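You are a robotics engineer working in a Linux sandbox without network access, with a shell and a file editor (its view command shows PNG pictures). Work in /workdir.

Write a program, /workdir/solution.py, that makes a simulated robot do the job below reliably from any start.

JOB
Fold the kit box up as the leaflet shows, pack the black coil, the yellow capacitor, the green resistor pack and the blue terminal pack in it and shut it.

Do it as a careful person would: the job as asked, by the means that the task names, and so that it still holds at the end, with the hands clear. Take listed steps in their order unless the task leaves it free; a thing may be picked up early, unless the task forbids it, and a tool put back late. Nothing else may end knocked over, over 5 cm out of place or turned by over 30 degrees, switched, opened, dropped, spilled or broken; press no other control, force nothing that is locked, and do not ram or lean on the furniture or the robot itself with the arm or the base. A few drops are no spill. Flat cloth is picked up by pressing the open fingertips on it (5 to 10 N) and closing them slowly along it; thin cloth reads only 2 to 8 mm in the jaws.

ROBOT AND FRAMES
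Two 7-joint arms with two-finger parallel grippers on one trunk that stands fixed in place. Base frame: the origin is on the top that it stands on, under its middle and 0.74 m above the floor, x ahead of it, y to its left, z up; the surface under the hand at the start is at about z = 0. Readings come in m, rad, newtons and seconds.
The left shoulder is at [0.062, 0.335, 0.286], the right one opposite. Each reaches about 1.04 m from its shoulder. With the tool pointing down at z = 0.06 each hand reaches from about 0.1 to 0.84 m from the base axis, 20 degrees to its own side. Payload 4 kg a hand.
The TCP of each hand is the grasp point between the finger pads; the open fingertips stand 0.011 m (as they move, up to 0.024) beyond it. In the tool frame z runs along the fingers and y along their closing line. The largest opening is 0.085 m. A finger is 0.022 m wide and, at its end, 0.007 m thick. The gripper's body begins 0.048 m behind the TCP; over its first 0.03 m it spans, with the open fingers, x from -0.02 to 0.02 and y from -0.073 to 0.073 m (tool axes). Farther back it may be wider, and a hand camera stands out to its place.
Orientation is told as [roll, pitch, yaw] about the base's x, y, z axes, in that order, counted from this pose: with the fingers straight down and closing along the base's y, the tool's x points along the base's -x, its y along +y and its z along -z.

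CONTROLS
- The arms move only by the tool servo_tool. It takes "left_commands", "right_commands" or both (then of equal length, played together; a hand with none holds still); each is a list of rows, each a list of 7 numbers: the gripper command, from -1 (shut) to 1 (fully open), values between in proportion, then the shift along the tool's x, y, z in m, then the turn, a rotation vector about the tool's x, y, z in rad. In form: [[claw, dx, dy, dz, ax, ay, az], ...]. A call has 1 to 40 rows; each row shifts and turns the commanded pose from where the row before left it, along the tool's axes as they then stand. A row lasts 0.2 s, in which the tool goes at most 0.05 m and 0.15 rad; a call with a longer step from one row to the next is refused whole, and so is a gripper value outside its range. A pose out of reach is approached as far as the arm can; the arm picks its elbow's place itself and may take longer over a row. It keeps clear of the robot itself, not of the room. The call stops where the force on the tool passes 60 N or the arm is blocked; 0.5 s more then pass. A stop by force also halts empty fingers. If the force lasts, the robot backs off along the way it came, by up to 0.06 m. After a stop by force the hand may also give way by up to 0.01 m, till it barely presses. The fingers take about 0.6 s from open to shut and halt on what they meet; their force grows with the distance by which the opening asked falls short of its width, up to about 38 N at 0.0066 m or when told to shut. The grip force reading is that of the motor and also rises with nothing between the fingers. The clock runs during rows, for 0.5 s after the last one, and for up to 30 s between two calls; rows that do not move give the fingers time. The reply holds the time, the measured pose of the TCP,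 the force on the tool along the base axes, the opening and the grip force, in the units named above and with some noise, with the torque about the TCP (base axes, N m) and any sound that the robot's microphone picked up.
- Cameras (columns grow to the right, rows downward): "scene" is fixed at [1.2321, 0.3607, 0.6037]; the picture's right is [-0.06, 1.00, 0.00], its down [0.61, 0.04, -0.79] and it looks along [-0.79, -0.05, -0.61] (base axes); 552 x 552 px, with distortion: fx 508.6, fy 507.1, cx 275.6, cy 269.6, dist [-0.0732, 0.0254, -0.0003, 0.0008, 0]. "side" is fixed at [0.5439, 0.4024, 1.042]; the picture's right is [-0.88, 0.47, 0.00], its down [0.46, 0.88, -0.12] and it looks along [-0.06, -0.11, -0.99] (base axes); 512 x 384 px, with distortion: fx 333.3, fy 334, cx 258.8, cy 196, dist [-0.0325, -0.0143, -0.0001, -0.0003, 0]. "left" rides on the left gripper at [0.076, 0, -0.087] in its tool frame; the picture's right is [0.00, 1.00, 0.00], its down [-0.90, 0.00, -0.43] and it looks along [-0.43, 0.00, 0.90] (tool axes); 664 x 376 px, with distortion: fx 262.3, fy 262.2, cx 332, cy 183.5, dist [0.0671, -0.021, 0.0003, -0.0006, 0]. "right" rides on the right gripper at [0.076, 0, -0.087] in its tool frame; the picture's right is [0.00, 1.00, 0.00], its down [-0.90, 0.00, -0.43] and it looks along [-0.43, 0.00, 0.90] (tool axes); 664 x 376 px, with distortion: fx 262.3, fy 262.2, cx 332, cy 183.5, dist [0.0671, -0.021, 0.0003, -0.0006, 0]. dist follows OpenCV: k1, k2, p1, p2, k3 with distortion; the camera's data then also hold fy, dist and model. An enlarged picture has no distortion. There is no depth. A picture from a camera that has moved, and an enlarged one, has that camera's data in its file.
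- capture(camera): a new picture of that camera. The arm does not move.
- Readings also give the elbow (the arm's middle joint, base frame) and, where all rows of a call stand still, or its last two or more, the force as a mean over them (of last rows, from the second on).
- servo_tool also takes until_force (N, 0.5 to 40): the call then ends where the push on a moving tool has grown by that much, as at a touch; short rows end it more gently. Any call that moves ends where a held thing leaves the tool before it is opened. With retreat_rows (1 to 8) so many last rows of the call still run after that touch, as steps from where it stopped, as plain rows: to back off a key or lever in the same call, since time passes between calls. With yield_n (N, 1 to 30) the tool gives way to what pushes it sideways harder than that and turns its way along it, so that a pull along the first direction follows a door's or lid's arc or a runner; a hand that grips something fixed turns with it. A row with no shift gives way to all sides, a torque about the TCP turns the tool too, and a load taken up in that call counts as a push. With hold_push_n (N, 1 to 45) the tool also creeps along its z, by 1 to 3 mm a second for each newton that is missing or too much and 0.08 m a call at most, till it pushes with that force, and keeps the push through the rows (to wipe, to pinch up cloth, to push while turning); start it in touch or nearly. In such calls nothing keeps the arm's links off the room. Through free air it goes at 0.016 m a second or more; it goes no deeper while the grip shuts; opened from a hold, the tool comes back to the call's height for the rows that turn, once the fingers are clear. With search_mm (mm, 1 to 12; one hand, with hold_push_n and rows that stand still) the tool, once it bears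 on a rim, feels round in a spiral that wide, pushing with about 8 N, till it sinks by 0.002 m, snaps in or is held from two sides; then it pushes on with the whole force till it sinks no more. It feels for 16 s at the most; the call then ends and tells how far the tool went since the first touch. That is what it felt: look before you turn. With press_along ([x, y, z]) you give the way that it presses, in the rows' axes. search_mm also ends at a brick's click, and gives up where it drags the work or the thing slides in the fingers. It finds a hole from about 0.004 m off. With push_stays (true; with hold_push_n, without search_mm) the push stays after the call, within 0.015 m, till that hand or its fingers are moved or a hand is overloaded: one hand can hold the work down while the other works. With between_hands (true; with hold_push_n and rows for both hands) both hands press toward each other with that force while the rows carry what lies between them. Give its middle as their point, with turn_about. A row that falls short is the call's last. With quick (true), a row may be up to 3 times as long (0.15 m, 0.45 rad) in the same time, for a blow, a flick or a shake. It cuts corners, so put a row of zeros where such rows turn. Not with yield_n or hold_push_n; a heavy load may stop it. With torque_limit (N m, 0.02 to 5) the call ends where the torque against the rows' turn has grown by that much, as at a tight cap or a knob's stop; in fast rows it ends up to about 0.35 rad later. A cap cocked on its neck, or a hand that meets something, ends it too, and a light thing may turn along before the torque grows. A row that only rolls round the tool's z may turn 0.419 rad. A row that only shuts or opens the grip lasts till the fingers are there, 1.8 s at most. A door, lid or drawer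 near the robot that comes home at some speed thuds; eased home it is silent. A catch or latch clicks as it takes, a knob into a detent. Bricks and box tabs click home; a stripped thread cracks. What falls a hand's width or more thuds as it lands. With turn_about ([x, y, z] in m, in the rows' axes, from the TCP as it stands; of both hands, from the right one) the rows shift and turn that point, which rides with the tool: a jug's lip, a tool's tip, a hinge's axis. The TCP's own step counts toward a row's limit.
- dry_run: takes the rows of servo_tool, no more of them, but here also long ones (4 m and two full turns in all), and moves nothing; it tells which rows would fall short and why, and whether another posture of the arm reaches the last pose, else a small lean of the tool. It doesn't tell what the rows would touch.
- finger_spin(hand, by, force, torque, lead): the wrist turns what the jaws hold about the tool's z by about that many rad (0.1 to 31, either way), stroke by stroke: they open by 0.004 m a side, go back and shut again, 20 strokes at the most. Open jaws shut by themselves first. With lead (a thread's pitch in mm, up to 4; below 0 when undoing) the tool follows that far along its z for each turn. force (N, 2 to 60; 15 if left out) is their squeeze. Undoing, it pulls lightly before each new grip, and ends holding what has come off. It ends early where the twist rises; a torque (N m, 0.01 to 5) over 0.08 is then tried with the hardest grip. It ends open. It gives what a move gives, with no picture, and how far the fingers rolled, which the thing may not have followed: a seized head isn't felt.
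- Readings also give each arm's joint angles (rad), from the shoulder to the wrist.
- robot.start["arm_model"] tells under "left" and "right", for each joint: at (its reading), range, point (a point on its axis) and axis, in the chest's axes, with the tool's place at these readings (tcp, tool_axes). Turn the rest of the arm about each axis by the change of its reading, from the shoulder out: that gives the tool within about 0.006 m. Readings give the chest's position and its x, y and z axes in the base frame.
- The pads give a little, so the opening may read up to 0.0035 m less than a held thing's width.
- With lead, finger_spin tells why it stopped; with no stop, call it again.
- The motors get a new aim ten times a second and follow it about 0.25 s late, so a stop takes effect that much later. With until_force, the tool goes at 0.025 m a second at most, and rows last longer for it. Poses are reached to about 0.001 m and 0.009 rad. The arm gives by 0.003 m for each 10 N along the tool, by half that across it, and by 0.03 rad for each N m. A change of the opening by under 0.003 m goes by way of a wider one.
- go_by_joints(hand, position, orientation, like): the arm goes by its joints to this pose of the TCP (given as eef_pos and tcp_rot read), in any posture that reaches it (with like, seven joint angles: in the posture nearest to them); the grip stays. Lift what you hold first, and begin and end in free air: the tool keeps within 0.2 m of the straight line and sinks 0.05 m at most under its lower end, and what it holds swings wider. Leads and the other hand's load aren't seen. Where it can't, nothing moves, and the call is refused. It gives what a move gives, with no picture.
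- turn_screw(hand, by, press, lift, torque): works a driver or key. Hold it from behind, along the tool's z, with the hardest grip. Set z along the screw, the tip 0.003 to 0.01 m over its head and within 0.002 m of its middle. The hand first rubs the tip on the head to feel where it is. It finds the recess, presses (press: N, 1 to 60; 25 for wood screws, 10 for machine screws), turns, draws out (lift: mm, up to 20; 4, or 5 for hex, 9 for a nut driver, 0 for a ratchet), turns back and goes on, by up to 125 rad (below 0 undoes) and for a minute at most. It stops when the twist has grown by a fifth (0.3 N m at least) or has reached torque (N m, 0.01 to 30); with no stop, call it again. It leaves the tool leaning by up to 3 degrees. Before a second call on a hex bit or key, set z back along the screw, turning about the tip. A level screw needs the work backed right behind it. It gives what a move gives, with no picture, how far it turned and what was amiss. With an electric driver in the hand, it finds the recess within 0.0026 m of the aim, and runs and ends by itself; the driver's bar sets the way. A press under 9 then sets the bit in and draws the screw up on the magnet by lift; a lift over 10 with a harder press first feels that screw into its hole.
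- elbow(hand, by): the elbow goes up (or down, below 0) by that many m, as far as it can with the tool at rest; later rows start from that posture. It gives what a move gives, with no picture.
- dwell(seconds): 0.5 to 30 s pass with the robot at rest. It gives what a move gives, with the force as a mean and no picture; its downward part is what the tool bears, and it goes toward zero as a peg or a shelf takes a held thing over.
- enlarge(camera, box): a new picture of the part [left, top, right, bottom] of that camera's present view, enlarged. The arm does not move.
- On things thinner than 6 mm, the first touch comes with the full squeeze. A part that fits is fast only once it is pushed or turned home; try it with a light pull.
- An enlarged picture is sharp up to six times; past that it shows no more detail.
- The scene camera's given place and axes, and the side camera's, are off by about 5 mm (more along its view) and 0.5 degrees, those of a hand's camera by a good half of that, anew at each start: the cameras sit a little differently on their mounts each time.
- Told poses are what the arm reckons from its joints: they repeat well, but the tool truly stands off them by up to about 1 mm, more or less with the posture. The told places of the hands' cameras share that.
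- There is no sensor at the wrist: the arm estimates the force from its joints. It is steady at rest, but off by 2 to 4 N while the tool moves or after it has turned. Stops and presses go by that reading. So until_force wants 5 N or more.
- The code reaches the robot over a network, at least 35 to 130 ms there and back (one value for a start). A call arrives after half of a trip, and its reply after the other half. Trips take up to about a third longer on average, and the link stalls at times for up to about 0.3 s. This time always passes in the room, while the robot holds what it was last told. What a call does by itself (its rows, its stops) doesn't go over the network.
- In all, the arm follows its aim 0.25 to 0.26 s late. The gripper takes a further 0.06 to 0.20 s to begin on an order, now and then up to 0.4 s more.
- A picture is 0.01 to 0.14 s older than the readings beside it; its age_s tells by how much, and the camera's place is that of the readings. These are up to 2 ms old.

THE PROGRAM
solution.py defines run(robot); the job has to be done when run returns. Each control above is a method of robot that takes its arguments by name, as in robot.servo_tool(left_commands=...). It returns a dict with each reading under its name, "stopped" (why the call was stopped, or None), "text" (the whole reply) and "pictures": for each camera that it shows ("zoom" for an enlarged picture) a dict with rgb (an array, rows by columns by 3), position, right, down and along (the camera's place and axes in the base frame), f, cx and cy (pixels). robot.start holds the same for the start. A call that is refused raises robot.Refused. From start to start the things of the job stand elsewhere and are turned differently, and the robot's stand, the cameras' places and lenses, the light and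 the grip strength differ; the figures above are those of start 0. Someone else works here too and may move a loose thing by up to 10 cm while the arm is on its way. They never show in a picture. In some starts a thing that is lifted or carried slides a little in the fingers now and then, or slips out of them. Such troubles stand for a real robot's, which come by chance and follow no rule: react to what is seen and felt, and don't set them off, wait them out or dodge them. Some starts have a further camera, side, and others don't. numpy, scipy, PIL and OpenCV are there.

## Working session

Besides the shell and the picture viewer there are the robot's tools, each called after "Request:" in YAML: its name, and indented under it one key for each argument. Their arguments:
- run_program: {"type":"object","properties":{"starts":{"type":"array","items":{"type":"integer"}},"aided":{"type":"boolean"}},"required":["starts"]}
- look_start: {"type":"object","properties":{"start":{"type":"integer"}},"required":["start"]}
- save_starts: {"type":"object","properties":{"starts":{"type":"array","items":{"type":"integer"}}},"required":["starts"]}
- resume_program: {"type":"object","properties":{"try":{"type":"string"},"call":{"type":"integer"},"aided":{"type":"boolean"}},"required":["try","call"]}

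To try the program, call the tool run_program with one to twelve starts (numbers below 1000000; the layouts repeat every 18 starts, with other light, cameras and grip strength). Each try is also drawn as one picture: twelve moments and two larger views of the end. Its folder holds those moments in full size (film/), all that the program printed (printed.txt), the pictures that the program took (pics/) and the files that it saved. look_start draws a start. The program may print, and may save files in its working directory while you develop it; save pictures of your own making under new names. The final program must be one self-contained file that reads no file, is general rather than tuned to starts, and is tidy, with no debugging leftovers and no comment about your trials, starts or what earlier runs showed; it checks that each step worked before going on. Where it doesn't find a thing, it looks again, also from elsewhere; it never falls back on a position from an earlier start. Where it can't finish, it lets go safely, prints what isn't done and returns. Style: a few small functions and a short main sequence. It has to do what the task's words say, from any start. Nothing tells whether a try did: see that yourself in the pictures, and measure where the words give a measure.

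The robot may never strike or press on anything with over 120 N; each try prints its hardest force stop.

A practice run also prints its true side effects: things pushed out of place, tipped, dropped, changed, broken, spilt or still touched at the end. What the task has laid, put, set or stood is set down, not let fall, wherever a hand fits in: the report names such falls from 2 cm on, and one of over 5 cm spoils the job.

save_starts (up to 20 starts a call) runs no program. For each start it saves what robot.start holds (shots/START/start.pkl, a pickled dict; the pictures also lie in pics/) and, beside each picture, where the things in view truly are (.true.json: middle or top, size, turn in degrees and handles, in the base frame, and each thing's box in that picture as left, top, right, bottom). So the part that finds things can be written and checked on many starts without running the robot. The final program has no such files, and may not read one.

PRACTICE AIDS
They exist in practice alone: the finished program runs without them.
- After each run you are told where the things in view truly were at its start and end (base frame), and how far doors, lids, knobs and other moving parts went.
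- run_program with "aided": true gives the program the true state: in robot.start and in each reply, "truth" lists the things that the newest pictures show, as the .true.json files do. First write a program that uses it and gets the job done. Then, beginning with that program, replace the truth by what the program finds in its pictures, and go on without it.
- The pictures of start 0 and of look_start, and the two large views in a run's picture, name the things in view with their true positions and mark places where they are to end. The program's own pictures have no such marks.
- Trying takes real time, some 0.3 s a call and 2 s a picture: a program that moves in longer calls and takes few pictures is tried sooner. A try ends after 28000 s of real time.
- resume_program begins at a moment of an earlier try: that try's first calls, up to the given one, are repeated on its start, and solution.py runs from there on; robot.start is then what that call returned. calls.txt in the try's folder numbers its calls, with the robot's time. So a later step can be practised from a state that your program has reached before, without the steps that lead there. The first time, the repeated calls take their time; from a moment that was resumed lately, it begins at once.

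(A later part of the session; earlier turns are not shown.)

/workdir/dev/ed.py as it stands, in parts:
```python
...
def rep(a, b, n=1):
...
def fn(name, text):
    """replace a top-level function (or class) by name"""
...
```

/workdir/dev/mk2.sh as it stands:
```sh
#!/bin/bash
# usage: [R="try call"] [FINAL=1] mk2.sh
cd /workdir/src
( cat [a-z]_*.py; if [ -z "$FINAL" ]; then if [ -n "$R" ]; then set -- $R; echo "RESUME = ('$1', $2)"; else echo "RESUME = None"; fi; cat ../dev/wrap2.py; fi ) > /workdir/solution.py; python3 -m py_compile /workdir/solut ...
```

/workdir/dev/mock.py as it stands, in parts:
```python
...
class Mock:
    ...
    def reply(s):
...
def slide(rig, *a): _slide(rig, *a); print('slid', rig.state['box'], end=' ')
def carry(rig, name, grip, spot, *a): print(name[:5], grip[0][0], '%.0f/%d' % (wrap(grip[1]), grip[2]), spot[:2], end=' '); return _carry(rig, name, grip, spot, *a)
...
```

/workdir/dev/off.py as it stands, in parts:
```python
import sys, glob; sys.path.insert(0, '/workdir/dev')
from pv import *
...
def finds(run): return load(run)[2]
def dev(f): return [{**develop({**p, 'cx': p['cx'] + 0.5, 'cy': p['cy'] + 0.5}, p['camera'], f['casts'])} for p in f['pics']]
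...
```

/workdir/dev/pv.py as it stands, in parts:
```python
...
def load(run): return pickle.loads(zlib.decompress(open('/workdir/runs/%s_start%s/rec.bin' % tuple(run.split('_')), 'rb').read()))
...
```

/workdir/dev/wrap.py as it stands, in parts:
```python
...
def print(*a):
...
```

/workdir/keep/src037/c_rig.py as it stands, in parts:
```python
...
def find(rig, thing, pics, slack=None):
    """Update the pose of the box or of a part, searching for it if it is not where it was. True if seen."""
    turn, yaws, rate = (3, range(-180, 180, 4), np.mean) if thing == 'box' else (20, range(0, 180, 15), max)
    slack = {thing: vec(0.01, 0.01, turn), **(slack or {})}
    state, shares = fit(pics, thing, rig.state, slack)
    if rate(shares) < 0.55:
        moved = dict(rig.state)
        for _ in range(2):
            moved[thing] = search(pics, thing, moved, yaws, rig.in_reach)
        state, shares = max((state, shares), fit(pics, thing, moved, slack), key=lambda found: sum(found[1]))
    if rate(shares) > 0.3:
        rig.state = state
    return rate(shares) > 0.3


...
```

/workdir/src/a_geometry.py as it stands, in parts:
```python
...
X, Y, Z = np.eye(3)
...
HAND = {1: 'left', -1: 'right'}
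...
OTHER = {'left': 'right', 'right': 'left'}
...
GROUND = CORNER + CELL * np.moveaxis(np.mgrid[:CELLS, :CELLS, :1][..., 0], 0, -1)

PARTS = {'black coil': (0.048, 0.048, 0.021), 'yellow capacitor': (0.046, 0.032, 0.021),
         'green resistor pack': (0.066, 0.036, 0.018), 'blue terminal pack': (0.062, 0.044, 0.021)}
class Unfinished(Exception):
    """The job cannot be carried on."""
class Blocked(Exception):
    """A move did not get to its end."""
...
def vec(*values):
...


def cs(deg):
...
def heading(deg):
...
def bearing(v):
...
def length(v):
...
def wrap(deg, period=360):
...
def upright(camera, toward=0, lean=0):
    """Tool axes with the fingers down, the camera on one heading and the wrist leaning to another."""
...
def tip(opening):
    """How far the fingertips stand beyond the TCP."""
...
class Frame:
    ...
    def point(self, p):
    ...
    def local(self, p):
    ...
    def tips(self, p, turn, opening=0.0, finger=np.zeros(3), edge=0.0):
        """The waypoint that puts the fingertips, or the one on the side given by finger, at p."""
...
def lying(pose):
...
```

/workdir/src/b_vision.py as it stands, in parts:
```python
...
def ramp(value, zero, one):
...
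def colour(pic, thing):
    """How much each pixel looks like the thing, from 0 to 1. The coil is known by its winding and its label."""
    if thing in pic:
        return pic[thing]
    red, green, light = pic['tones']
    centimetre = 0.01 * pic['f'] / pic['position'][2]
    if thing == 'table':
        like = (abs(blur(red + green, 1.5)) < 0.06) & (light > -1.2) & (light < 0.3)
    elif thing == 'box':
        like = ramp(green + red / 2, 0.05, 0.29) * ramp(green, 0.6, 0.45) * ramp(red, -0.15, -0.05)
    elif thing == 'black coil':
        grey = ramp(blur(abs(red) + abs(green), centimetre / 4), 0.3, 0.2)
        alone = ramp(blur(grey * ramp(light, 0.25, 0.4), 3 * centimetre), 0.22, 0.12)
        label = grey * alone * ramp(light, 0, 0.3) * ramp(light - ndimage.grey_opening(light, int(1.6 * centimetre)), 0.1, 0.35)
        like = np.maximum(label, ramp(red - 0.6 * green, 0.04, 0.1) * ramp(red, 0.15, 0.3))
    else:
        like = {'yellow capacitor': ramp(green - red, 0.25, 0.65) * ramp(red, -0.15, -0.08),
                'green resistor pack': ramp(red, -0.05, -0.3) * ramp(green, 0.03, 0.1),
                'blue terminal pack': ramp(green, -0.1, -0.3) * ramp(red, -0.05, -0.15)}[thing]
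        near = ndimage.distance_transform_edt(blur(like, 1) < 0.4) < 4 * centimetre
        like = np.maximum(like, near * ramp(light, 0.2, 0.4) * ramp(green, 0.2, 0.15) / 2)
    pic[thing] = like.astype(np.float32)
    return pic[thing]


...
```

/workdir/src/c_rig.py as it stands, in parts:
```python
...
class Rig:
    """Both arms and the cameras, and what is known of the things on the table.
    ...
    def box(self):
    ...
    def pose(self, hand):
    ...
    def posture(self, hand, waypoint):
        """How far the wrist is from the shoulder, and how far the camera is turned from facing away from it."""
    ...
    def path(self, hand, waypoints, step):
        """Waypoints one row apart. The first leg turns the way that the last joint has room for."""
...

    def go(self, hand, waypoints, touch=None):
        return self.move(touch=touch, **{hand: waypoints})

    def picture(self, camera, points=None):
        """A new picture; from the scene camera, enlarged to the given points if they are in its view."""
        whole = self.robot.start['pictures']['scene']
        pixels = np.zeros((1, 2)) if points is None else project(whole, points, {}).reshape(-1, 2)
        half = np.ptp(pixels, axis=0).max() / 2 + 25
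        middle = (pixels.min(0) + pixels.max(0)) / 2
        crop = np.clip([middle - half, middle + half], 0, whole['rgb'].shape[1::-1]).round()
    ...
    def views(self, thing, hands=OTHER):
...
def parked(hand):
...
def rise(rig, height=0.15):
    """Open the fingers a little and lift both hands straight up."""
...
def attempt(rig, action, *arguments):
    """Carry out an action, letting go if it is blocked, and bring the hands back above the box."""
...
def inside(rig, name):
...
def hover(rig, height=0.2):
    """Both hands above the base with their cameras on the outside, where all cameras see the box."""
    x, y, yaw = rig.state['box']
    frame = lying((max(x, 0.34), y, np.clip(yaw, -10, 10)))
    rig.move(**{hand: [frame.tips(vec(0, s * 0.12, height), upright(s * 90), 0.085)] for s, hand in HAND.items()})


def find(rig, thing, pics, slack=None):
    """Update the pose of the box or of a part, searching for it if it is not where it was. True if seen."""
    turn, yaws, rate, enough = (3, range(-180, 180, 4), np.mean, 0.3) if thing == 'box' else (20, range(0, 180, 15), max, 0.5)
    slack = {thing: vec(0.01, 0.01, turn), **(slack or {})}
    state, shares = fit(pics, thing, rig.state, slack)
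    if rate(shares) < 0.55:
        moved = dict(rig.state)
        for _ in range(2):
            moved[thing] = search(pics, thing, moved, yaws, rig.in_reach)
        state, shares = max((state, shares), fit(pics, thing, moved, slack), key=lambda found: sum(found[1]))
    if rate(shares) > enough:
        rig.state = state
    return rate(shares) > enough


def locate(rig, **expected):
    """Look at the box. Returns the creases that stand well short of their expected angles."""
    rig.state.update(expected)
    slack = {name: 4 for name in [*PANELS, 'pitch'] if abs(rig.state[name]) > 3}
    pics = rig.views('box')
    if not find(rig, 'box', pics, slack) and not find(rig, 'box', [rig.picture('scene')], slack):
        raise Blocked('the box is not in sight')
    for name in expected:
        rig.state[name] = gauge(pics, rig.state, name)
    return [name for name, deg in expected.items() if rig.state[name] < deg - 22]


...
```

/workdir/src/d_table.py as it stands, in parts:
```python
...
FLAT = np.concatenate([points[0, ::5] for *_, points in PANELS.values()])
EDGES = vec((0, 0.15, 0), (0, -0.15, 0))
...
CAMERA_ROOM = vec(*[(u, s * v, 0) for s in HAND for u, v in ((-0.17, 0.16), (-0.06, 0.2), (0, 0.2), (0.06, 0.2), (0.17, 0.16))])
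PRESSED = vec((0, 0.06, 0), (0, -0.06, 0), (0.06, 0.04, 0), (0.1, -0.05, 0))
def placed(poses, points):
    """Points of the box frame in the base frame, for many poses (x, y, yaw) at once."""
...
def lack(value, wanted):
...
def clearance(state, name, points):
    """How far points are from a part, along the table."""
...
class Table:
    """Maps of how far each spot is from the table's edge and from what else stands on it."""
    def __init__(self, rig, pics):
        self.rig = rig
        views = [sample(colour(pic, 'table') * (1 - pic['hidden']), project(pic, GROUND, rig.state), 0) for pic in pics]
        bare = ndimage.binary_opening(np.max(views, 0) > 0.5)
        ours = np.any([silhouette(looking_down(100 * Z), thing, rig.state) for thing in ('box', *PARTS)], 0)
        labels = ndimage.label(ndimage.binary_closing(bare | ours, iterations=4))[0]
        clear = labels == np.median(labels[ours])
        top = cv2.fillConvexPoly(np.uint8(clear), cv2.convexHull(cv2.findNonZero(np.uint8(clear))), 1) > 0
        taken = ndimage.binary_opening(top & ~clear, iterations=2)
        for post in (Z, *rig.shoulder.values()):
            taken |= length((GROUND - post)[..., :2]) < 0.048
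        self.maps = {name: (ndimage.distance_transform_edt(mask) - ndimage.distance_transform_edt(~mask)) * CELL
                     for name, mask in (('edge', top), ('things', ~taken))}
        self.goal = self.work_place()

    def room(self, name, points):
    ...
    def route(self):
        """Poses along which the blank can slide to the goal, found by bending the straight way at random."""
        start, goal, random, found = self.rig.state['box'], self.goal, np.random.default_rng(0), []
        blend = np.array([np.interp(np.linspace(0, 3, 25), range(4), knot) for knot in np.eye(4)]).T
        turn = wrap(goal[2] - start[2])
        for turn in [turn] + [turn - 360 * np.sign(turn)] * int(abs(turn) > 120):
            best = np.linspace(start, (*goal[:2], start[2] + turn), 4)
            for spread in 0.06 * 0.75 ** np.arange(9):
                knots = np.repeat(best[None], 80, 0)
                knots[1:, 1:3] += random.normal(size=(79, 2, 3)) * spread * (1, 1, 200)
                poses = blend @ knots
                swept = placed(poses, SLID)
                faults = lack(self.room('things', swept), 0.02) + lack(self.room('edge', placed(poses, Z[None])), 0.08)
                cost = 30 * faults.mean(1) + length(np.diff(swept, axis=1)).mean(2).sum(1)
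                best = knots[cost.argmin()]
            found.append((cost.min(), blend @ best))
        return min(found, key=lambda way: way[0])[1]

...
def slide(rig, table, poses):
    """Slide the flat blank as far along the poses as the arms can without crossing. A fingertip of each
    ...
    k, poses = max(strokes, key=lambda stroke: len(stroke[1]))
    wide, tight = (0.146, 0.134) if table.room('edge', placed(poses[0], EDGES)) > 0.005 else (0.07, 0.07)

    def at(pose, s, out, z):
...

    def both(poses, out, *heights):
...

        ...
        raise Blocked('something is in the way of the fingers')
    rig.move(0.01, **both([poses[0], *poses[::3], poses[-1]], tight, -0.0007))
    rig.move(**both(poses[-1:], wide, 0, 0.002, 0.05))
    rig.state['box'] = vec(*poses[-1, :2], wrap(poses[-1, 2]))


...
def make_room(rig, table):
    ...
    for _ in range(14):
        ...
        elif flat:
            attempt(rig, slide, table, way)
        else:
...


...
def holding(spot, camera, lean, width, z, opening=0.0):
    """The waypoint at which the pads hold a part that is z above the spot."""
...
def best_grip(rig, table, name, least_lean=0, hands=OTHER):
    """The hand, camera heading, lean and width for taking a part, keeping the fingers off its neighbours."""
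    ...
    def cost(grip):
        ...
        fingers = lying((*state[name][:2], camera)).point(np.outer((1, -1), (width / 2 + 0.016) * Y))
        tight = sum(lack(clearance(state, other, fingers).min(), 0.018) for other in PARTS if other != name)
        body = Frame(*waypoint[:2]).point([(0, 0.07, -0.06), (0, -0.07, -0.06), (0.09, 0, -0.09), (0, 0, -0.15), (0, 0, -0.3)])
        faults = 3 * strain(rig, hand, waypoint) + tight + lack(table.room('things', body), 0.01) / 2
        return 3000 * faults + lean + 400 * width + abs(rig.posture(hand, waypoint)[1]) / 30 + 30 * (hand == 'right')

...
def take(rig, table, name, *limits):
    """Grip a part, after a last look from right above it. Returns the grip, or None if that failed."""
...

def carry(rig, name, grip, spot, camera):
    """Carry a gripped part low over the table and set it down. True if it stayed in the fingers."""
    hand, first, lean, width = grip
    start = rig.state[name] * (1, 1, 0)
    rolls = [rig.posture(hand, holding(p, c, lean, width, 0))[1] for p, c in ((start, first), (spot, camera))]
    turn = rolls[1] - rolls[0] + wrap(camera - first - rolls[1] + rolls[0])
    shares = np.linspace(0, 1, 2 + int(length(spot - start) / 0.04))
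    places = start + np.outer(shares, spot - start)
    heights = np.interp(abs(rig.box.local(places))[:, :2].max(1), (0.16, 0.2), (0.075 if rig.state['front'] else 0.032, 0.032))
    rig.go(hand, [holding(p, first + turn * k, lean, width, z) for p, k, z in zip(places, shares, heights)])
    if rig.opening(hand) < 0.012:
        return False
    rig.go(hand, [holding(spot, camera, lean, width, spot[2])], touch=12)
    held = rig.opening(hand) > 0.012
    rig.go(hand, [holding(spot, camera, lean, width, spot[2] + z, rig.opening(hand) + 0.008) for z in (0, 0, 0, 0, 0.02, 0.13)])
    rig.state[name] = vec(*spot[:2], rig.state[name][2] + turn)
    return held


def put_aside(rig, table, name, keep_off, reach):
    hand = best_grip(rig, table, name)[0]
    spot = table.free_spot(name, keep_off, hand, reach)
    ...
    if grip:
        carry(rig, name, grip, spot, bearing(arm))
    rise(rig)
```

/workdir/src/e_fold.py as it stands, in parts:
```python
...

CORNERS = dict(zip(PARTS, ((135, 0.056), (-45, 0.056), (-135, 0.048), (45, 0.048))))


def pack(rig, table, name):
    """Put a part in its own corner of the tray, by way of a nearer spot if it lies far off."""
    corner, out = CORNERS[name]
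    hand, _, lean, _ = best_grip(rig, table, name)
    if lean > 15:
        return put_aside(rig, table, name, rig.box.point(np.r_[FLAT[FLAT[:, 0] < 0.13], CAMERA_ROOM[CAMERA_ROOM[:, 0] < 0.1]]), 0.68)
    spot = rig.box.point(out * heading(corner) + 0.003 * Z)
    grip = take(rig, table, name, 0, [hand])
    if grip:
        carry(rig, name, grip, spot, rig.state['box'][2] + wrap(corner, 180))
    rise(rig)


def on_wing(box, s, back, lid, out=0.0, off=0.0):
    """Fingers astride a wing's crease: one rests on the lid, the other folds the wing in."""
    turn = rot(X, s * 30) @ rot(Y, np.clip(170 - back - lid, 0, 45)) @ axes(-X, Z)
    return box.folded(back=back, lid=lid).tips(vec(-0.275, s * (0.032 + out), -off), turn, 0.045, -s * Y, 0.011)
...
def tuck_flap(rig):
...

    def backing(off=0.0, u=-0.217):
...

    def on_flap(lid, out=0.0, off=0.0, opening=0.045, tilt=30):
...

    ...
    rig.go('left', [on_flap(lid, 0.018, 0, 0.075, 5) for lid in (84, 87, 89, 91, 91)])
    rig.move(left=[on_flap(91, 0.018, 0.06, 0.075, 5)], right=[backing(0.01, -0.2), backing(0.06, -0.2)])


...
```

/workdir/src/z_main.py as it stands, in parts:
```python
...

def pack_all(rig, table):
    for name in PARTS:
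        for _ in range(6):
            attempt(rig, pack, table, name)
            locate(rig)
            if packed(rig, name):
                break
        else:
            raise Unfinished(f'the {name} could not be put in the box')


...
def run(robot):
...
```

View /workdir/tmp/a.png

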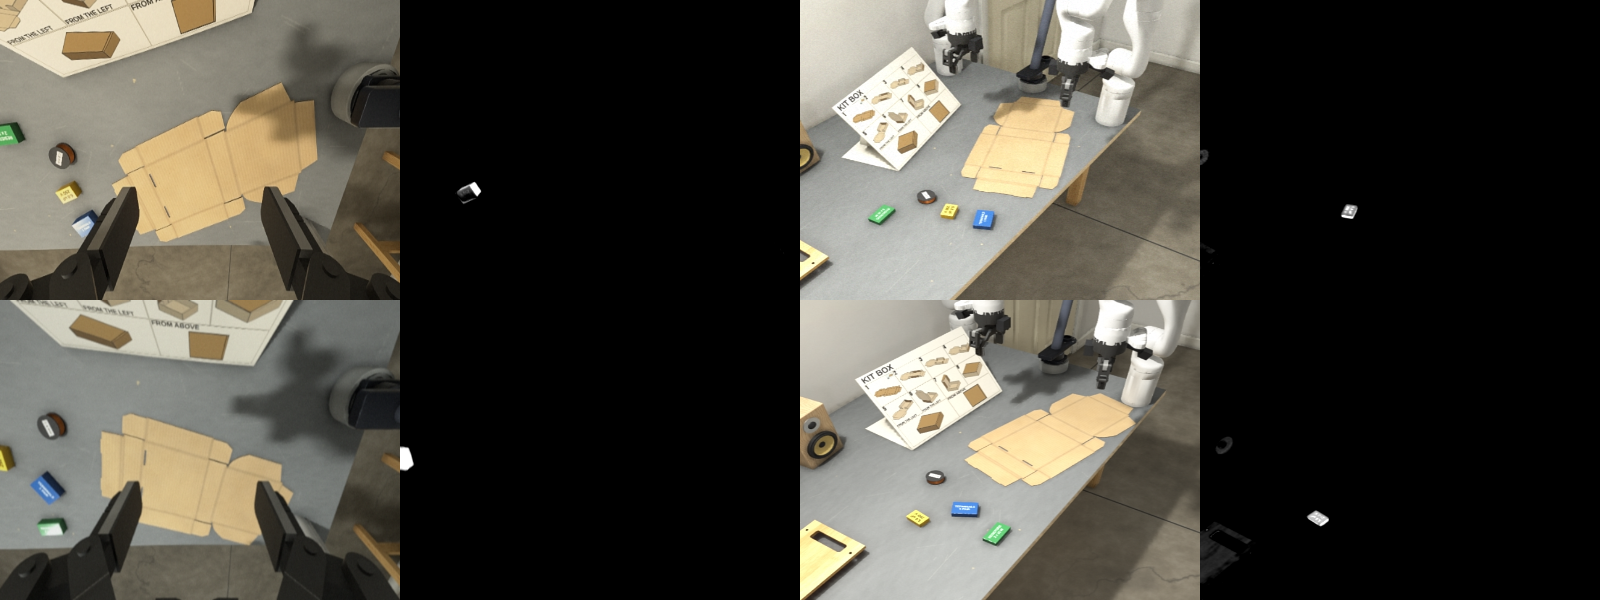

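```bash
cd /workdir; cat > tmp/c6.py <<'E'
import sys; sys.path.insert(0,'/workdir/dev')
from off import *
import off, types, os
from multiprocessing import Pool
RUNS=['036_1','036_10','036_17','037_2','037_3','037_5','037_9']+['038_%d'%s for s in (4,6,7,8,11,12,15,16)]
REACH=(GROUND[..., 0] > -0.1) & np.any([length(GROUND - s) < 0.97 for s in (vec(.062,.335,.286),vec(.062,-.335,.286))], 0)
TH=[n for n in PARTS if n.split()[0] in sys.argv[1:]]
def one(run):
    rng=np.random.default_rng(1); S=[]; f0=fit; out=[]
    def ff(*a,**k): r=f0(*a,**k); S.append(r); return r
    off.fit=ff; FF=finds(run)
    for th in TH:
        F=[f for f in FF if f['thing']==th and len(f['pics'])<6]
        for f in [f for f in F if len(f['pics'])>1]+[f for f in F if len(f['pics'])==1][:1]:
            P=dev(f); t=f['T'][th][:3]; d=heading(rng.uniform(0,360))*rng.uniform(.005,.06)+Z*rng.uniform(-45,45)
            rig=types.SimpleNamespace(state={**f['now'],th:t+d},in_reach=REACH); S.clear(); ok=off.find(rig,th,P)
            st,sh=max(S,key=lambda r:sum(r[1])); e=st[th]-t; e[2]=wrap(e[2],180)*(th!='black coil')
            rig=types.SimpleNamespace(state={**f['now'],th:t+0.09*Y},in_reach=REACH&(length((GROUND-t)[...,:2])>0.09)); S.clear(); off.find(rig,th,P)
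            out.append((th,run[4:],f['n'],len(P),max(sh),length(e[:2])*1000,abs(e[2]),max(S[-1][1]),ok))
    return out
with Pool(6) as p: R=sum(p.map(one,RUNS),[])
for th in TH:
    for n in (5,2,3,1):
        r=[x for x in R if x[0]==th and x[3]==n]; a=np.array([x[4:8] for x in r])
        print(th[:6],n,len(r),'share min %.2f med %.2f | err med %.1f max %.1f | yaw max %.0f | fp max %.2f'%(a[:,0].min(),np.median(a[:,0]),np.median(a[:,1]),a[:,1].max(),a[:,2].max(),a[:,3].max()), ['%s:%d %.2f e%.0f y%.0f'%(x[1],x[2],x[4],x[5],x[6]) for x in r if x[4]<0.5 or x[5]>7 or x[6]>12])
E
nproc; time python3 tmp/c6.py yellow green blue black
```

```text
2
black  5 15 share min 0.83 med 0.85 | err med 2.2 max 5.5 | yaw max 0 | fp max 0.47 []
black  2 24 share min 0.59 med 0.83 | err med 1.7 max 4.1 | yaw max 0 | fp max 0.31 []
black  3 13 share min 0.73 med 0.85 | err med 2.4 max 5.2 | yaw max 0 | fp max 0.46 []
black  1 13 share min 0.70 med 0.81 | err med 2.8 max 4.9 | yaw max 0 | fp max 0.51 []
yellow 5 16 share min 0.48 med 0.71 | err med 3.2 max 5.8 | yaw max 10 | fp max 0.18 ['16:12 0.48 e3 y0']
yellow 2 14 share min 0.59 med 0.78 | err med 2.3 max 7.4 | yaw max 2 | fp max 0.18 ['9:183 0.59 e7 y1']
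yellow 3 12 share min 0.48 med 0.70 | err med 2.7 max 6.3 | yaw max 2 | fp max 0.19 ['4:185 0.48 e2 y1']
yellow 1 13 share min 0.55 med 0.69 | err med 4.3 max 6.6 | yaw max 8 | fp max 0.07 []
green  5 15 share min 0.81 med 0.85 | err med 2.3 max 5.8 | yaw max 1 | fp max 0.30 []
green  2 18 share min 0.59 med 0.85 | err med 1.5 max 3.3 | yaw max 4 | fp max 0.08 []
green  3 13 share min 0.48 med 0.85 | err med 2.5 max 6.7 | yaw max 1 | fp max 0.27 ['5:220 0.48 e1 y0']
green  1 13 share min 0.82 med 0.85 | err med 2.5 max 6.2 | yaw max 1 | fp max 0.26 []
blue t 5 20 share min 0.64 med 0.82 | err med 2.2 max 5.1 | yaw max 4 | fp max 0.19 []
blue t 2 14 share min 0.78 med 0.85 | err med 1.8 max 2.6 | yaw max 1 | fp max 0.00 []
blue t 3 12 share min 0.37 med 0.47 | err med 2.6 max 7.4 | yaw max 13 | fp max 0.19 ['2:210 0.46 e2 y1', '3:215 0.59 e6 y13', '5:235 0.37 e7 y12', '9:225 0.48 e6 y2', '4:240 0.43 e2 y1', '6:255 0.43 e4 y0', '8:195 0.44 e3 y1', '12:206 0.43 e3 y0', '15:216 0.48 e0 y1']
blue t 1 13 share min 0.78 med 0.84 | err med 2.6 max 5.2 | yaw max 4 | fp max 0.17 []
real	0m50.215s
user	1m34.531s
sys	0m2.687s
```

```bash
cd /workdir; mkdir -p keep/src038; cp src/*.py keep/src038/; cat > dev/drift.py <<'E'
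# usage: drift.py srcdir run...  : replay and print aim - measured at the end of hover moves
import sys, glob; sys.path.insert(0,'/workdir/dev')
from pv import load
exec(compile(''.join(open(f).read() for f in sorted(glob.glob(sys.argv[1]+'/[a-z]_*.py'))), 's', 'exec'))
np.set_printoptions(precision=1, suppress=True, linewidth=200)
class R:
    class Refused(Exception): pass
    def __init__(s,run): s.start,s.calls,_=load(run); s.n=0
    def __getattr__(s,name):
        def call(**k):
            s.n+=1; r=s.calls[s.n-1][2]
            if isinstance(r,str): raise s.Refused(r)
            return r
        return call
m0=Rig.move
def move(s,*a,**k):
    r=m0(s,*a,**k); f=sys._getframe(1)
    while f.f_code.co_name in ('move','go'): f=f.f_back
    if f.f_code.co_name in ('hover',) or ALL and s.robot.n>=ALL: print(s.robot.n,f.f_code.co_name[:10],*[(s.pose(h)[0]-s.aim[h][0])*1000 for h in OTHER],(s.reply['stopped'] or '')[:30],end=' | ')
    return r
Rig.move=move
import os; ALL=int(os.environ.get('ALL',0))
for r in sys.argv[2:]: run(R(r)); print('\n')
E
ALL=205 python3 dev/drift.py keep/src038 038_7; python3 dev/drift.py keep/src038 038_8 038_12
```

```text
13 hover [ 0.  -0.2 -0.3] [ 0.1 -0.  -0.4]  | 26 hover [1.3 0.2 0.1] [0.2 0.  0.3]  | 36 hover [ 0.3 -0.5 -0. ] [ 0.  -0.2 -0.1]  | 45 hover [ 0.4  0.2 -0.3] [-1.1 -0.1  1. ]  | 58 hover [0.  0.3 0.2] [0.1 0.  1. ]  | 71 hover [ 0.1  0.1 -0.1] [-0.3 -0.4  0.8]  | 83 hover [0.1 0.3 0.2] [-0.7 -0.5  0.6]  | 95 hover [1.2 0.1 0.2] [-0.3 -0.8  0.9]  | 115 hover [-0.2 -0.7 -0.1] [ 0.2 -0.2  0.1]  | 140 hover [ 2.  -0.8  2.3] [ 0.1 -0.1 -0. ]  | 152 hover [ 1.9 -0.2  2.2] [ 0.3 -0.6 -0.2]  | 167 hover [ 2.3 -0.2  3.2] [-0.  -0.1  0.1]  | 182 hover [ 1.7 -0.3  4.1] [-0.   0.1 -0. ]  | 197 hover [2.  0.2 3.9] [-0.2  0.7  0.2]  |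 207 take [ 1.9 -1.9  5.4] [-1.  -0.5  0.1]  | 208 carry [ 1.1 -0.9  4.4] [-0.9 -0.5  0.1]  | 209 carry [ 2.3 -1.2  5.3] [-1.  -0.5  0.1]  | 210 carry [ 1.6 -0.4  4.7] [-0.9 -0.4  0.1]  | 211 rise [ 1.7 -0.2  4.6] [-0.9 -0.5  0.1]  | 212 hover [ 2.1 -0.2  3.8] [ 0.7 -0.7  1. ]  | 220 tuck_wings [ 2.4 -0.5  4. ] [ 0.8 -0.6 -0.8]  | 221 tuck_wings [ 2.4 -0.5  4. ] [-0.2  0.4 -0.3]  | 222 tuck_wings [1.6 0.1 5.1] [-0.1  0.3 -0.4]  | 223 tuck_wings [1.6 0.1 5. ] [ 0.5 -0.7 -0.6]  | 224 tuck_wings [2.6 3.8 5.1] [ 1.3 -4.2 -1.1]  | 225 tuck_wings [3.9 2.5 4.6] [ 0.8 -2.5  0.7]  | 226 tuck_wings [ 1.7 -1.   4.7] [ 0.2 -0.3 -0.3]  | 227 tuck_flap [ 2.4 -0.1  5. ] [ 0.8 -0.7  0.2]  | 228 tuck_flap [ 1.8 -0.8  4.5] [ 0.8 -0.6  0.2]  | 229 tuck_flap [ 3.7 -0.3  6.5] [-2.   0.4  0.8]  | 230 tuck_flap [ 3.4 -0.4  6.7] [-1.9  0.5  0.6]  | 231 tuck_flap [ 1.9 -1.4  4.6] [ 0.5 -0.1 -0.3]  | 232 tuck_flap [ 2.5 -1.6  5.7] [ 0.7 -0.1 -0.2]  | 233 tuck_flap [ 2.4 -0.9  4.6] [ 0.7 -0.5  0.5]  | 234 hover [ 1.8 -1.   4. ] [ 1.2 -0.2 -0.2]  | 

13 hover [-0.3 -0.2  0.4] [ 0.3 -0.  -0.6]  | 22 hover [-0.4 -0.2 -0. ] [0.5 0.4 0.6]  | 35 hover [-0.1  0.3  0.3] [ 0.3 -0.2  0.4]  | 48 hover [-0.6  0.6  0.8] [ 0.5 -0.1  0.4]  | 60 hover [-0.3  0.2  0.5] [-0.2  0.4 -0.4]  | 72 hover [ 0.5  0.2 -0.2] [ 0.5  0.2 -0. ]  | 92 hover [ 0.2 -0.4  0.3] [ 0.5 -0.1 -0.4]  | 117 hover [ 1.  -0.1  1.5] [ 0.8  0.6 -0.5]  | 129 hover [ 1.2 -0.   1.2] [ 0.6  0.8 -0.3]  | 144 hover [0.6 0.1 2. ] [ 0.2  0.  -0.3]  | 159 hover [ 0.2 -0.6  2.2] [ 0.3  0.1 -0.9]  | 174 hover [ 1.1 -0.8  1.3] [ 1.  -0.   0.5]  | 189 hover [ 1.4 -1.1  0.8] [ 0.9  1.1 -0.7]  | 205 hover [-0.5  0.5 -0. ] [ 0.1 -0.1 -0.2]  | 221 hover [ 0.2 -0.6  0.3] [ 0.7 -0.1 -0.5]  | 

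13 hover [ 0.1 -0.  -0. ] [ 1.1 -0.5 -0.4]  | 22 hover [-0.4  0.4  0.2] [-0.2 -0.4  1.2]  | 31 hover [-0.8 -0.1 -0.2] [0.5 0.  0.2]  | 44 hover [-0.4  0.4  0.3] [0.4 0.2 0.9]  | 57 hover [-0.4  0.1 -0.1] [ 0.  -0.5  0.6]  | 69 hover [ 0.7 -0.6  0.4] [ 0.5 -0.3 -0. ]  | 81 hover [ 1.2 -0.5  0.2] [ 0.1 -0.2  0.2]  | 103 hover [-0.5  0.1  0.2] [0.5 0.2 0.2]  | 128 hover [ 0.5 -0.3  2.2] [ 0.9 -0.  -0.2]  | 140 hover [0.9 0.8 2.5] [ 0.3 -0.5 -0.2]  | 155 hover [ 1.7 -0.3  3.5] [ 0.5  0.1 -0. ]  | 170 hover [1.2 0.  3.9] [ 0.3 -0.4 -0.2]  | 185 hover [ 1.3 -0.1  4.5] [ 1.   0.5 -0.2]  | 200 hover [ 1.8 -0.   4.4] [ 1.1  0.5 -0.1]  | 216 hover [-0.1 -0.2 -0. ] [-0.  -0.1 -0.6]  | 232 hover [ 0.  -0.2  0.4] [ 0.1 -0.4  0.3]  | 
```

```bash
cd /workdir; ALL=110 python3 dev/drift.py keep/src038 038_7 | tr '|' '\n' | awk '$1>=120 && $1<=183' | cut -d']' -f1 | tr '\n' '|'; python3 - <<'E'
import sys; sys.path.insert(0,'/workdir/dev')
from pv import load
s,c,_=load('038_7')
for n in (137,138): print(n, c[n-1][0], {k:(v if not isinstance(v,list) else len(v)) for k,v in c[n-1][1].items()}, c[n-1][2]['text'][:330])
E
```

```text
 120 tip_tray [ 0.3 -0.3  1.2| 121 tip_tray [0.4 0.4 0.9| 125 crease_bac [-0.1  0.5  0.8| 126 crease_bac [0.4 0.1 1.4| 127 crease_bac [0.3 0.8 1.4| 128 crease_bac [0.6 0.8 1. | 132 crease_win [0.7 0.1 1.1| 133 crease_win [-0.1  0.8  1.2| 134 crease_win [0.4 0.6 1.8| 135 crease_win [0.4 1.1 1.4| 136 crease_win [0.9 0.3 1.9| 137 crease_win [1.5 0.8 1.9| 138 crease_win [1.4 0.5 1.8| 139 set_tray_d [ 1.3 -0.3  1.6| 140 hover [ 2.  -0.8  2.3| 144 take [ 0.7 -2.2  3.4| 147 take [ 1.3 -2.4  3.4| 148 carry [ 0.9 -1.5  4. | 149 carry [ 1.6 -1.6  3.2| 150 carry [ 0.9 -1.4  3.1| 151 rise [ 1.1 -1.4  2.8| 152 hover [ 1.9 -0.2  2.2| 159 take [ 2.1 -1.4  2.7| 162 take [ 1.8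 -1.9  3.5| 163 carry [1.5 0.2 2.6| 164 carry [ 1.3 -0.9  4. | 165 carry [ 1.6 -0.8  3.7| 166 rise [ 1.5 -0.8  3.3| 167 hover [ 2.3 -0.2  3.2| 174 take [ 2.2 -1.2  4.2| 177 take [ 2.4 -1.8  4. | 178 carry [ 1.1 -0.4  4.3| 179 carry [ 1.6 -0.8  4.1| 180 carry [ 1.3 -0.5  4.1| 181 rise [ 1.4 -0.6  4. | 182 hover [ 1.7 -0.3  4.1|137 servo_tool {'left_commands': 19, 'right_commands': 19} time: 255.3
left_eef_pos: [0.3107, 0.2665, 0.3303]
left_tcp_rot: [0.634, -1.19, -2.328]
left_contact_force: [-0.2, -3.4, 2.7]
left_mean force: [0.08, -2.85, 2.9]
left_ft_torque: [0.64, -0.02, -0.28]
left_opening: 0.0028
left_gripper_force: 32.9
left_joint angles: [-0.757, 0.414, -0.079, 2.072, -0.749, 1.726, -0.246]
left_elbow: 
138 servo_tool {'left_commands': 30, 'right_commands': 30} time: 262.1
left_eef_pos: [0.3523, 0.3566, 0.3262]
left_tcp_rot: [-1.072, -0.978, -0.736]
left_contact_force: [-2.8, -6.5, 4.3]
left_ft_torque: [0.56, -0.28, -0.09]
left_opening: 0.0249
left_gripper_force: 0.1
left_joint angles: [-0.86, 0.686, -0.284, 1.628, -0.565, 1.925, -1.138]
left_elbow: [0.2279, 0.535, 0.613]
right_eef_pos
```

```bash
cd /workdir; sed -i 's/\*\[(s.pose(h)\[0\]-s.aim\[h\]\[0\])\*1000 for h in OTHER\]/*[(Rotation.from_matrix(s.aim[h][1].T@s.pose(h)[1]).as_rotvec() if os.environ.get("ROT") else s.pose(h)[0]-s.aim[h][0])*1000 for h in OTHER]/' dev/drift.py; ROT=1 python3 dev/drift.py keep/src038 038_7 038_12; grep -E "HELD|STOP" runs/038_start7/log.txt | cut -c1-70
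```

```text
13 hover [-0.   3.   4.2] [0.  0.  1.8]  | 26 hover [2.  2.  2.9] [-2.  -0.   3.5]  | 36 hover [-4.  -6.  -0.2] [ 0.   0.  -1.6]  | 45 hover [-0.   4.   5.6] [4.  0.  4.2]  | 58 hover [-7.  -1.   2.1] [ 7.  -5.  -0.3]  | 71 hover [-5.  -2.   1.9] [-5.  -2.  -0.5]  | 83 hover [-9.  -1.   0.8] [-0.   0.   4.4]  | 95 hover [-4.  -3.   1.1] [ 2.  -7.  -0.3]  | 115 hover [-3.  -3.   0.9] [ 3.  -4.   1.5]  | 140 hover [3.  0.  4.7] [2.  3.  2.3]  | 152 hover [-7.   0.  -1.8] [-2.  -3.  -2.2]  | 167 hover [-7.  -2.  -1.8] [-1.  -2.   3.8]  | 182 hover [-5.  -0.   1.3] [ 3.  -0.  -2.1]  | 197 hover [-4.  -2.   5.4] [ 0. -2.  4.]  | 212 hover [-2.  -3.   3.7] [-2.   4.   2.3]  | 234 hover [-2.  -2.   4.4] [-3.  -2.   3.9]  | 

13 hover [ 2.  -2.  -0.2] [-4.   2.   3.4]  | 22 hover [-0.  -3.  -1.6] [-0. -2. -2.]  | 31 hover [-2.  -0.   0.4] [ 4. -2.  2.]  | 44 hover [-4.  -0.   1.2] [2.  2.  0.8]  | 57 hover [-4.   0.  -5.2] [-3.   0.  -1.6]  | 69 hover [-0.  -0.  -3.2] [-2.   1.   2.4]  | 81 hover [-2.  -4.   1.8] [ 0.  -2.   2.4]  | 103 hover [-1.   2.   3.5] [ 0.   0.  -1.9]  | 128 hover [ 5. -2. -1.] [ 2.  -0.  -0.4]  | 140 hover [-3.  -2.   2.2] [-5.   0.  -3.2]  | 155 hover [-7.  -2.   2.9] [ 2.   2.  -0.5]  | 170 hover [-0.  -2.  -1.3] [ 0.  -4.   2.3]  | 185 hover [ 0.  -0.   5.1] [2.  4.  1.7]  | 200 hover [-5.  2.  2.] [2.  2.  2.6]  | 216 hover [2.  4.  1.1] [-5.   5.   2.7]  | 232 hover [ 2.  -2.   3.1] [ 4.  -4.   0.7]  | 
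```

```bash
cd /workdir/src; PYTHONPATH=../dev python3 - <<'E'
from ed import *
rep('''    def go(self, hand, waypoints, touch=None):
        return self.move(touch=touch, **{hand: waypoints})
''','''    def go(self, hand, waypoints, touch=None):
        return self.move(touch=touch, **{hand: waypoints})

    def settle(self):
        """Rows are relative, so the aims drift. Set them by the readings; both hands must be in free air."""
        for hand, (_, turn, opening) in self.aim.items():
            p, read, _ = self.pose(hand)
            self.aim[hand] = p, Rotation.from_matrix([turn, turn, read]).mean().as_matrix(), opening
''')
rep('''upright(s * 90), 0.085)] for s, hand in HAND.items()})


def find''','''upright(s * 90), 0.085)] for s, hand in HAND.items()})
    rig.settle()


def find''')
rep('''    turn, yaws, rate, enough = (3, range(-180, 180, 4), np.mean, 0.3) if thing == 'box' else (20, range(0, 180, 15), max, 0.5)
''','''    turn, yaws, rate = (3, range(-180, 180, 4), np.mean) if thing == 'box' else (20, range(0, 180, 15), max)
    enough = 0.55 if thing == 'black coil' else 0.33
''')
rep("ramp(green - red, 0.25, 0.65)","ramp(green - red, 0.25, 0.5)")
rep("cv2.convexHull(cv2.findNonZero(np.uint8(clear))), 1) > 0","cv2.convexHull(cv2.findNonZero(np.uint8(clear & bare))), 1) > 0")
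rep("top = cv2.fillConvexPoly(np.uint8(clear), ","top = cv2.fillConvexPoly(np.uint8(clear & bare), ")
rep("placed(poses[0], EDGES)) > 0.005","placed(poses[0], EDGES)) > 0.007")
rep('''    rig.move(0.01, **both([poses[0], *poses[::3], poses[-1]], tight, -0.0007))
''','''    rig.move(0.008, **both([poses[0], *poses[::3], poses[-1]], tight, -0.0007))
''')
rep("rig.move(left=[on_flap(91, 0.018, 0.06, 0.075, 5)], right=[backing(0.01, -0.2), backing(0.06, -0.2)])",
    "rig.move(left=[on_flap(91, 0.018, 0.02, 0.075, 5), on_flap(91, 0.04, 0.06, 0.075, 5)], right=[backing(0.01, -0.2), backing(0.06, -0.17)])")
rep('''def locate(rig, **expected):''','''def locate(rig, hands=OTHER, **expected):''')
rep("    pics = rig.views('box')\n    if not find(rig, 'box', pics, slack) and","    pics = rig.views('box', hands)\n    if not find(rig, 'box', pics, slack) and")
E
cd ..; python3 tmp/c6.py yellow; cat > tmp/c7.py <<'E'
import sys; sys.path.insert(0,'/workdir/dev')
from off import *
import off, types
ims=[]
for run in ['036_1','036_10','036_17','037_2','037_3','037_5','037_9']+['038_%d'%s for s in (4,6,7,8,11,12,15,16)]:
    f=[f for f in finds(run) if f['thing']=='blue terminal pack'][0]
    st={**f['now'],**{n:f['T'][n][:3] for n in PARTS}}
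    rig=types.SimpleNamespace(state=st,shoulder={'left':vec(.062,.335,.286),'right':vec(.062,-.335,.286)})
    t=Table(rig,dev(f)); top=t.maps['edge']>0
    print(run,[int(1000*GROUND[i][top[i]][:,1].max()) if top[i].any() else 0 for i in (100,140,180,220)],end='; ')
E
python3 tmp/c7.py
```

```text
yellow 5 16 share min 0.48 med 0.78 | err med 2.8 max 7.1 | yaw max 4 | fp max 0.43 ['12:12 0.77 e7 y0', '16:12 0.48 e2 y0']
yellow 2 14 share min 0.77 med 0.80 | err med 2.0 max 4.1 | yaw max 2 | fp max 0.18 []
yellow 3 12 share min 0.52 med 0.72 | err med 2.5 max 6.5 | yaw max 1 | fp max 0.24 []
yellow 1 13 share min 0.64 med 0.76 | err med 3.3 max 7.0 | yaw max 7 | fp max 0.39 ['12:17 0.78 e7 y1']
036_1 [390, 395, 400, 405]; 036_10 [390, 390, 390, 390]; 036_17 [385, 390, 390, 390]; 037_2 [385, 385, 390, 390]; 037_3 [385, 390, 390, 390]; 037_5 [385, 385, 385, 385]; 037_9 [385, 385, 385, 385]; 038_4 [385, 390, 390, 390]; 038_6 [375, 380, 385, 385]; 038_7 [385, 385, 385, 385]; 038_8 [385, 385, 390, 390]; 038_11 [385, 385, 385, 385]; 038_12 [390, 395, 405, 405]; 038_15 [385, 390, 390, 390]; 038_16 [390, 400, 410, 415]; 
```

```bash
cd /workdir/src; PYTHONPATH=../dev python3 - <<'E'
from ed import *
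rep("ramp(green - red, 0.25, 0.5)","ramp(green - red, 0.27, 0.58)")
fn('slide','''def slide(rig, poses):
    """Slide the flat blank as far along the poses as the arms can without crossing. A fingertip of each
    hand clamps it by its edges; where one finds no table beside the edge, they drag it from above."""
    strokes = [(k, poses[np.cumsum(k * cs(poses[:, 2])[0] < -0.2) == 0]) for k in HAND]
    k, poses = max(strokes, key=lambda stroke: len(stroke[1]))

    def at(pose, s, out, z):
        finger = abs(heading(pose[2])) @ (0.007, 0.011, 0)
        return Frame().tips(lying(pose).point(vec(0, k * s * (out + finger), z)), upright(0))

    def both(poses, out, *heights):
        return {hand: [at(pose, s, out, z) for pose in poses for z in heights] for s, hand in HAND.items()}

    for wide, tight in ((0.146, 0.134), (0.07, 0.07)):
        rig.move(**both(poses[:1], wide, 0.08, 0.03))
        rig.move(touch=25, **both(poses[:1], wide, -0.005))
        heights = [rig.pose(hand)[0][2] - tip(0) for hand in OTHER]
        if max(heights) > 0.008:
            raise Blocked('something is in the way of the fingers')
        if min(heights) > -0.0028:
            break
        rig.move(**both(poses[:1], wide, 0.03))
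    rig.move(**both(poses[:1], wide, -0.0007))
    rig.move(0.008, **both([poses[0], *poses[::3], poses[-1]], tight, -0.0007))
    rig.move(**both(poses[-1:], wide, 0, 0.002, 0.05))
    rig.state['box'] = vec(*poses[-1, :2], wrap(poses[-1, 2]))
''')
rep("attempt(rig, slide, table, way)","attempt(rig, slide, way)")
rep('''                faults = lack(self.room('things', swept), 0.02) + lack(self.room('edge', placed(poses, Z[None])), 0.08)
''','''                faults = lack(self.room('things', swept), 0.02) + lack(self.room('edge', placed(poses, np.r_[EDGES, PRESSED])), 0.01)
''')
rep('''        tight = sum(lack(clearance(state, other, fingers).min(), 0.018) for other in PARTS if other != name)
''','''        tight = sum(lack(clearance(state, other, fingers).min(), 0.018) for other in PARTS if other != name)
        tight += inside(rig, name) * lack(0.068, abs(rig.box.local(fingers)).max())
''')
fn('carry','''def carry(rig, name, grip, spot, camera):
    """Carry a gripped part low over the table till it hangs above a spot. Returns the grip as it then is."""
    hand, first, lean, width = grip
    start = rig.state[name] * (1, 1, 0)
    rolls = [rig.posture(hand, holding(p, c, lean, width, 0))[1] for p, c in ((start, first), (spot, camera))]
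    turn = rolls[1] - rolls[0] + wrap(camera - first - rolls[1] + rolls[0])
    shares = np.linspace(0, 1, 2 + int(length(spot - start) / 0.04))
    places = start + np.outer(shares, spot - start)
    heights = np.interp(abs(rig.box.local(places))[:, :2].max(1), (0.16, 0.2), (0.075 if rig.state['front'] else 0.032, 0.032))
    rig.go(hand, [holding(p, first + turn * k, lean, width, z) for p, k, z in zip(places, shares, heights)])
    rig.state[name] = vec(*spot[:2], rig.state[name][2] + turn)
    if rig.opening(hand) < 0.012:
        raise Blocked(f'the {name} slipped out')
    return hand, camera, lean, width


def set_down(rig, grip, spot):
    hand, *grip = grip
    rig.go(hand, [holding(spot, *grip, spot[2])], touch=12)
    rig.go(hand, [holding(spot, *grip, spot[2] + z, rig.opening(hand) + 0.008) for z in (0, 0, 0, 0, 0.02, 0.13)])
''')
rep('''        carry(rig, name, grip, spot, bearing(arm))
''','''        set_down(rig, carry(rig, name, grip, spot, bearing(arm)), spot)
''')
rep('''CORNERS = dict(zip(PARTS, ((135, 0.056), (-45, 0.056), (-135, 0.048), (45, 0.048))))''',
    '''CORNERS = dict(zip(PARTS, (0.056 * heading(135), 0.056 * heading(-45), 0.048 * heading(-135), 0.048 * heading(45))))''')
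fn('pack','''def pack(rig, table, name):
    """Put a part in its own corner of the tray, by way of a nearer spot if it lies far off."""
    hand, _, lean, _ = best_grip(rig, table, name)
    if lean > 15:
        return put_aside(rig, table, name, rig.box.point(np.r_[FLAT[FLAT[:, 0] < 0.13], CAMERA_ROOM[CAMERA_ROOM[:, 0] < 0.1]]), 0.68)
    grip, corner = take(rig, table, name, 0, [hand]), CORNERS[name]
    if grip:
        for _ in range(3):
            spot = rig.box.point(corner + 0.003 * Z)
            grip = carry(rig, name, grip, spot, rig.state['box'][2] + wrap(bearing(corner), 180))
            locate(rig, [hand])
            if length(rig.box.point(corner) - spot) < 0.007:
                break
        set_down(rig, grip, spot)
    rise(rig)
''')
fn('packed','''def not_packed(rig):
    """The parts that are not seen in their corners from right above the tray."""
    rig.move(left=[rig.box.tips(0.2 * Z, upright(0), 0.085)], right=[parked('right')])
    pics = [rig.picture('scene'), rig.picture('left')]
    return [name for name, corner in CORNERS.items()
            if not find(rig, name, pics) or length((rig.box.point(corner) - rig.state[name])[:2]) > 0.022]
''')
fn('pack_all','''def pack_all(rig, table):
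    missing = list(PARTS)
    for _ in range(16):
        attempt(rig, pack, table, missing[0])
        locate(rig)
        missing = not_packed(rig)
        if not missing:
            return hover(rig)
    raise Unfinished('these parts are not in the box: ' + ', '.join(missing))
''')
E
cd ..; dev/mk2.sh; sed -n 1,200p dev/mock.py | grep -n "until_force\|def \|slide\|carry" | head -40
```

```text
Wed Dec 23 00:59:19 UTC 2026
7:    def __init__(s, n):
14:    def fk(s, h, q):
19:    def ik(s, h, n=6):
27:    def who(s):
31:    def body(s, h):
37:    def note(s, key, v, who):
39:    def reply(s):
44:    def servo_tool(s, **kw):
64:    def go_by_joints(s, hand, position, orientation, like):
66:    def render(s, pic):
75:    def capture(s, camera):
79:    def enlarge(s, camera, box):
82:_survey, _slide, _carry = survey, slide, carry
83:def survey(rig):
85:def slide(rig, *a): _slide(rig, *a); print('slid', rig.state['box'], end=' ')
86:def carry(rig, name, grip, spot, *a): print(name[:5], grip[0][0], '%.0f/%d' % (wrap(grip[1]), grip[2]), spot[:2], end=' '); return _carry(rig, name, grip, spot, *a)
```

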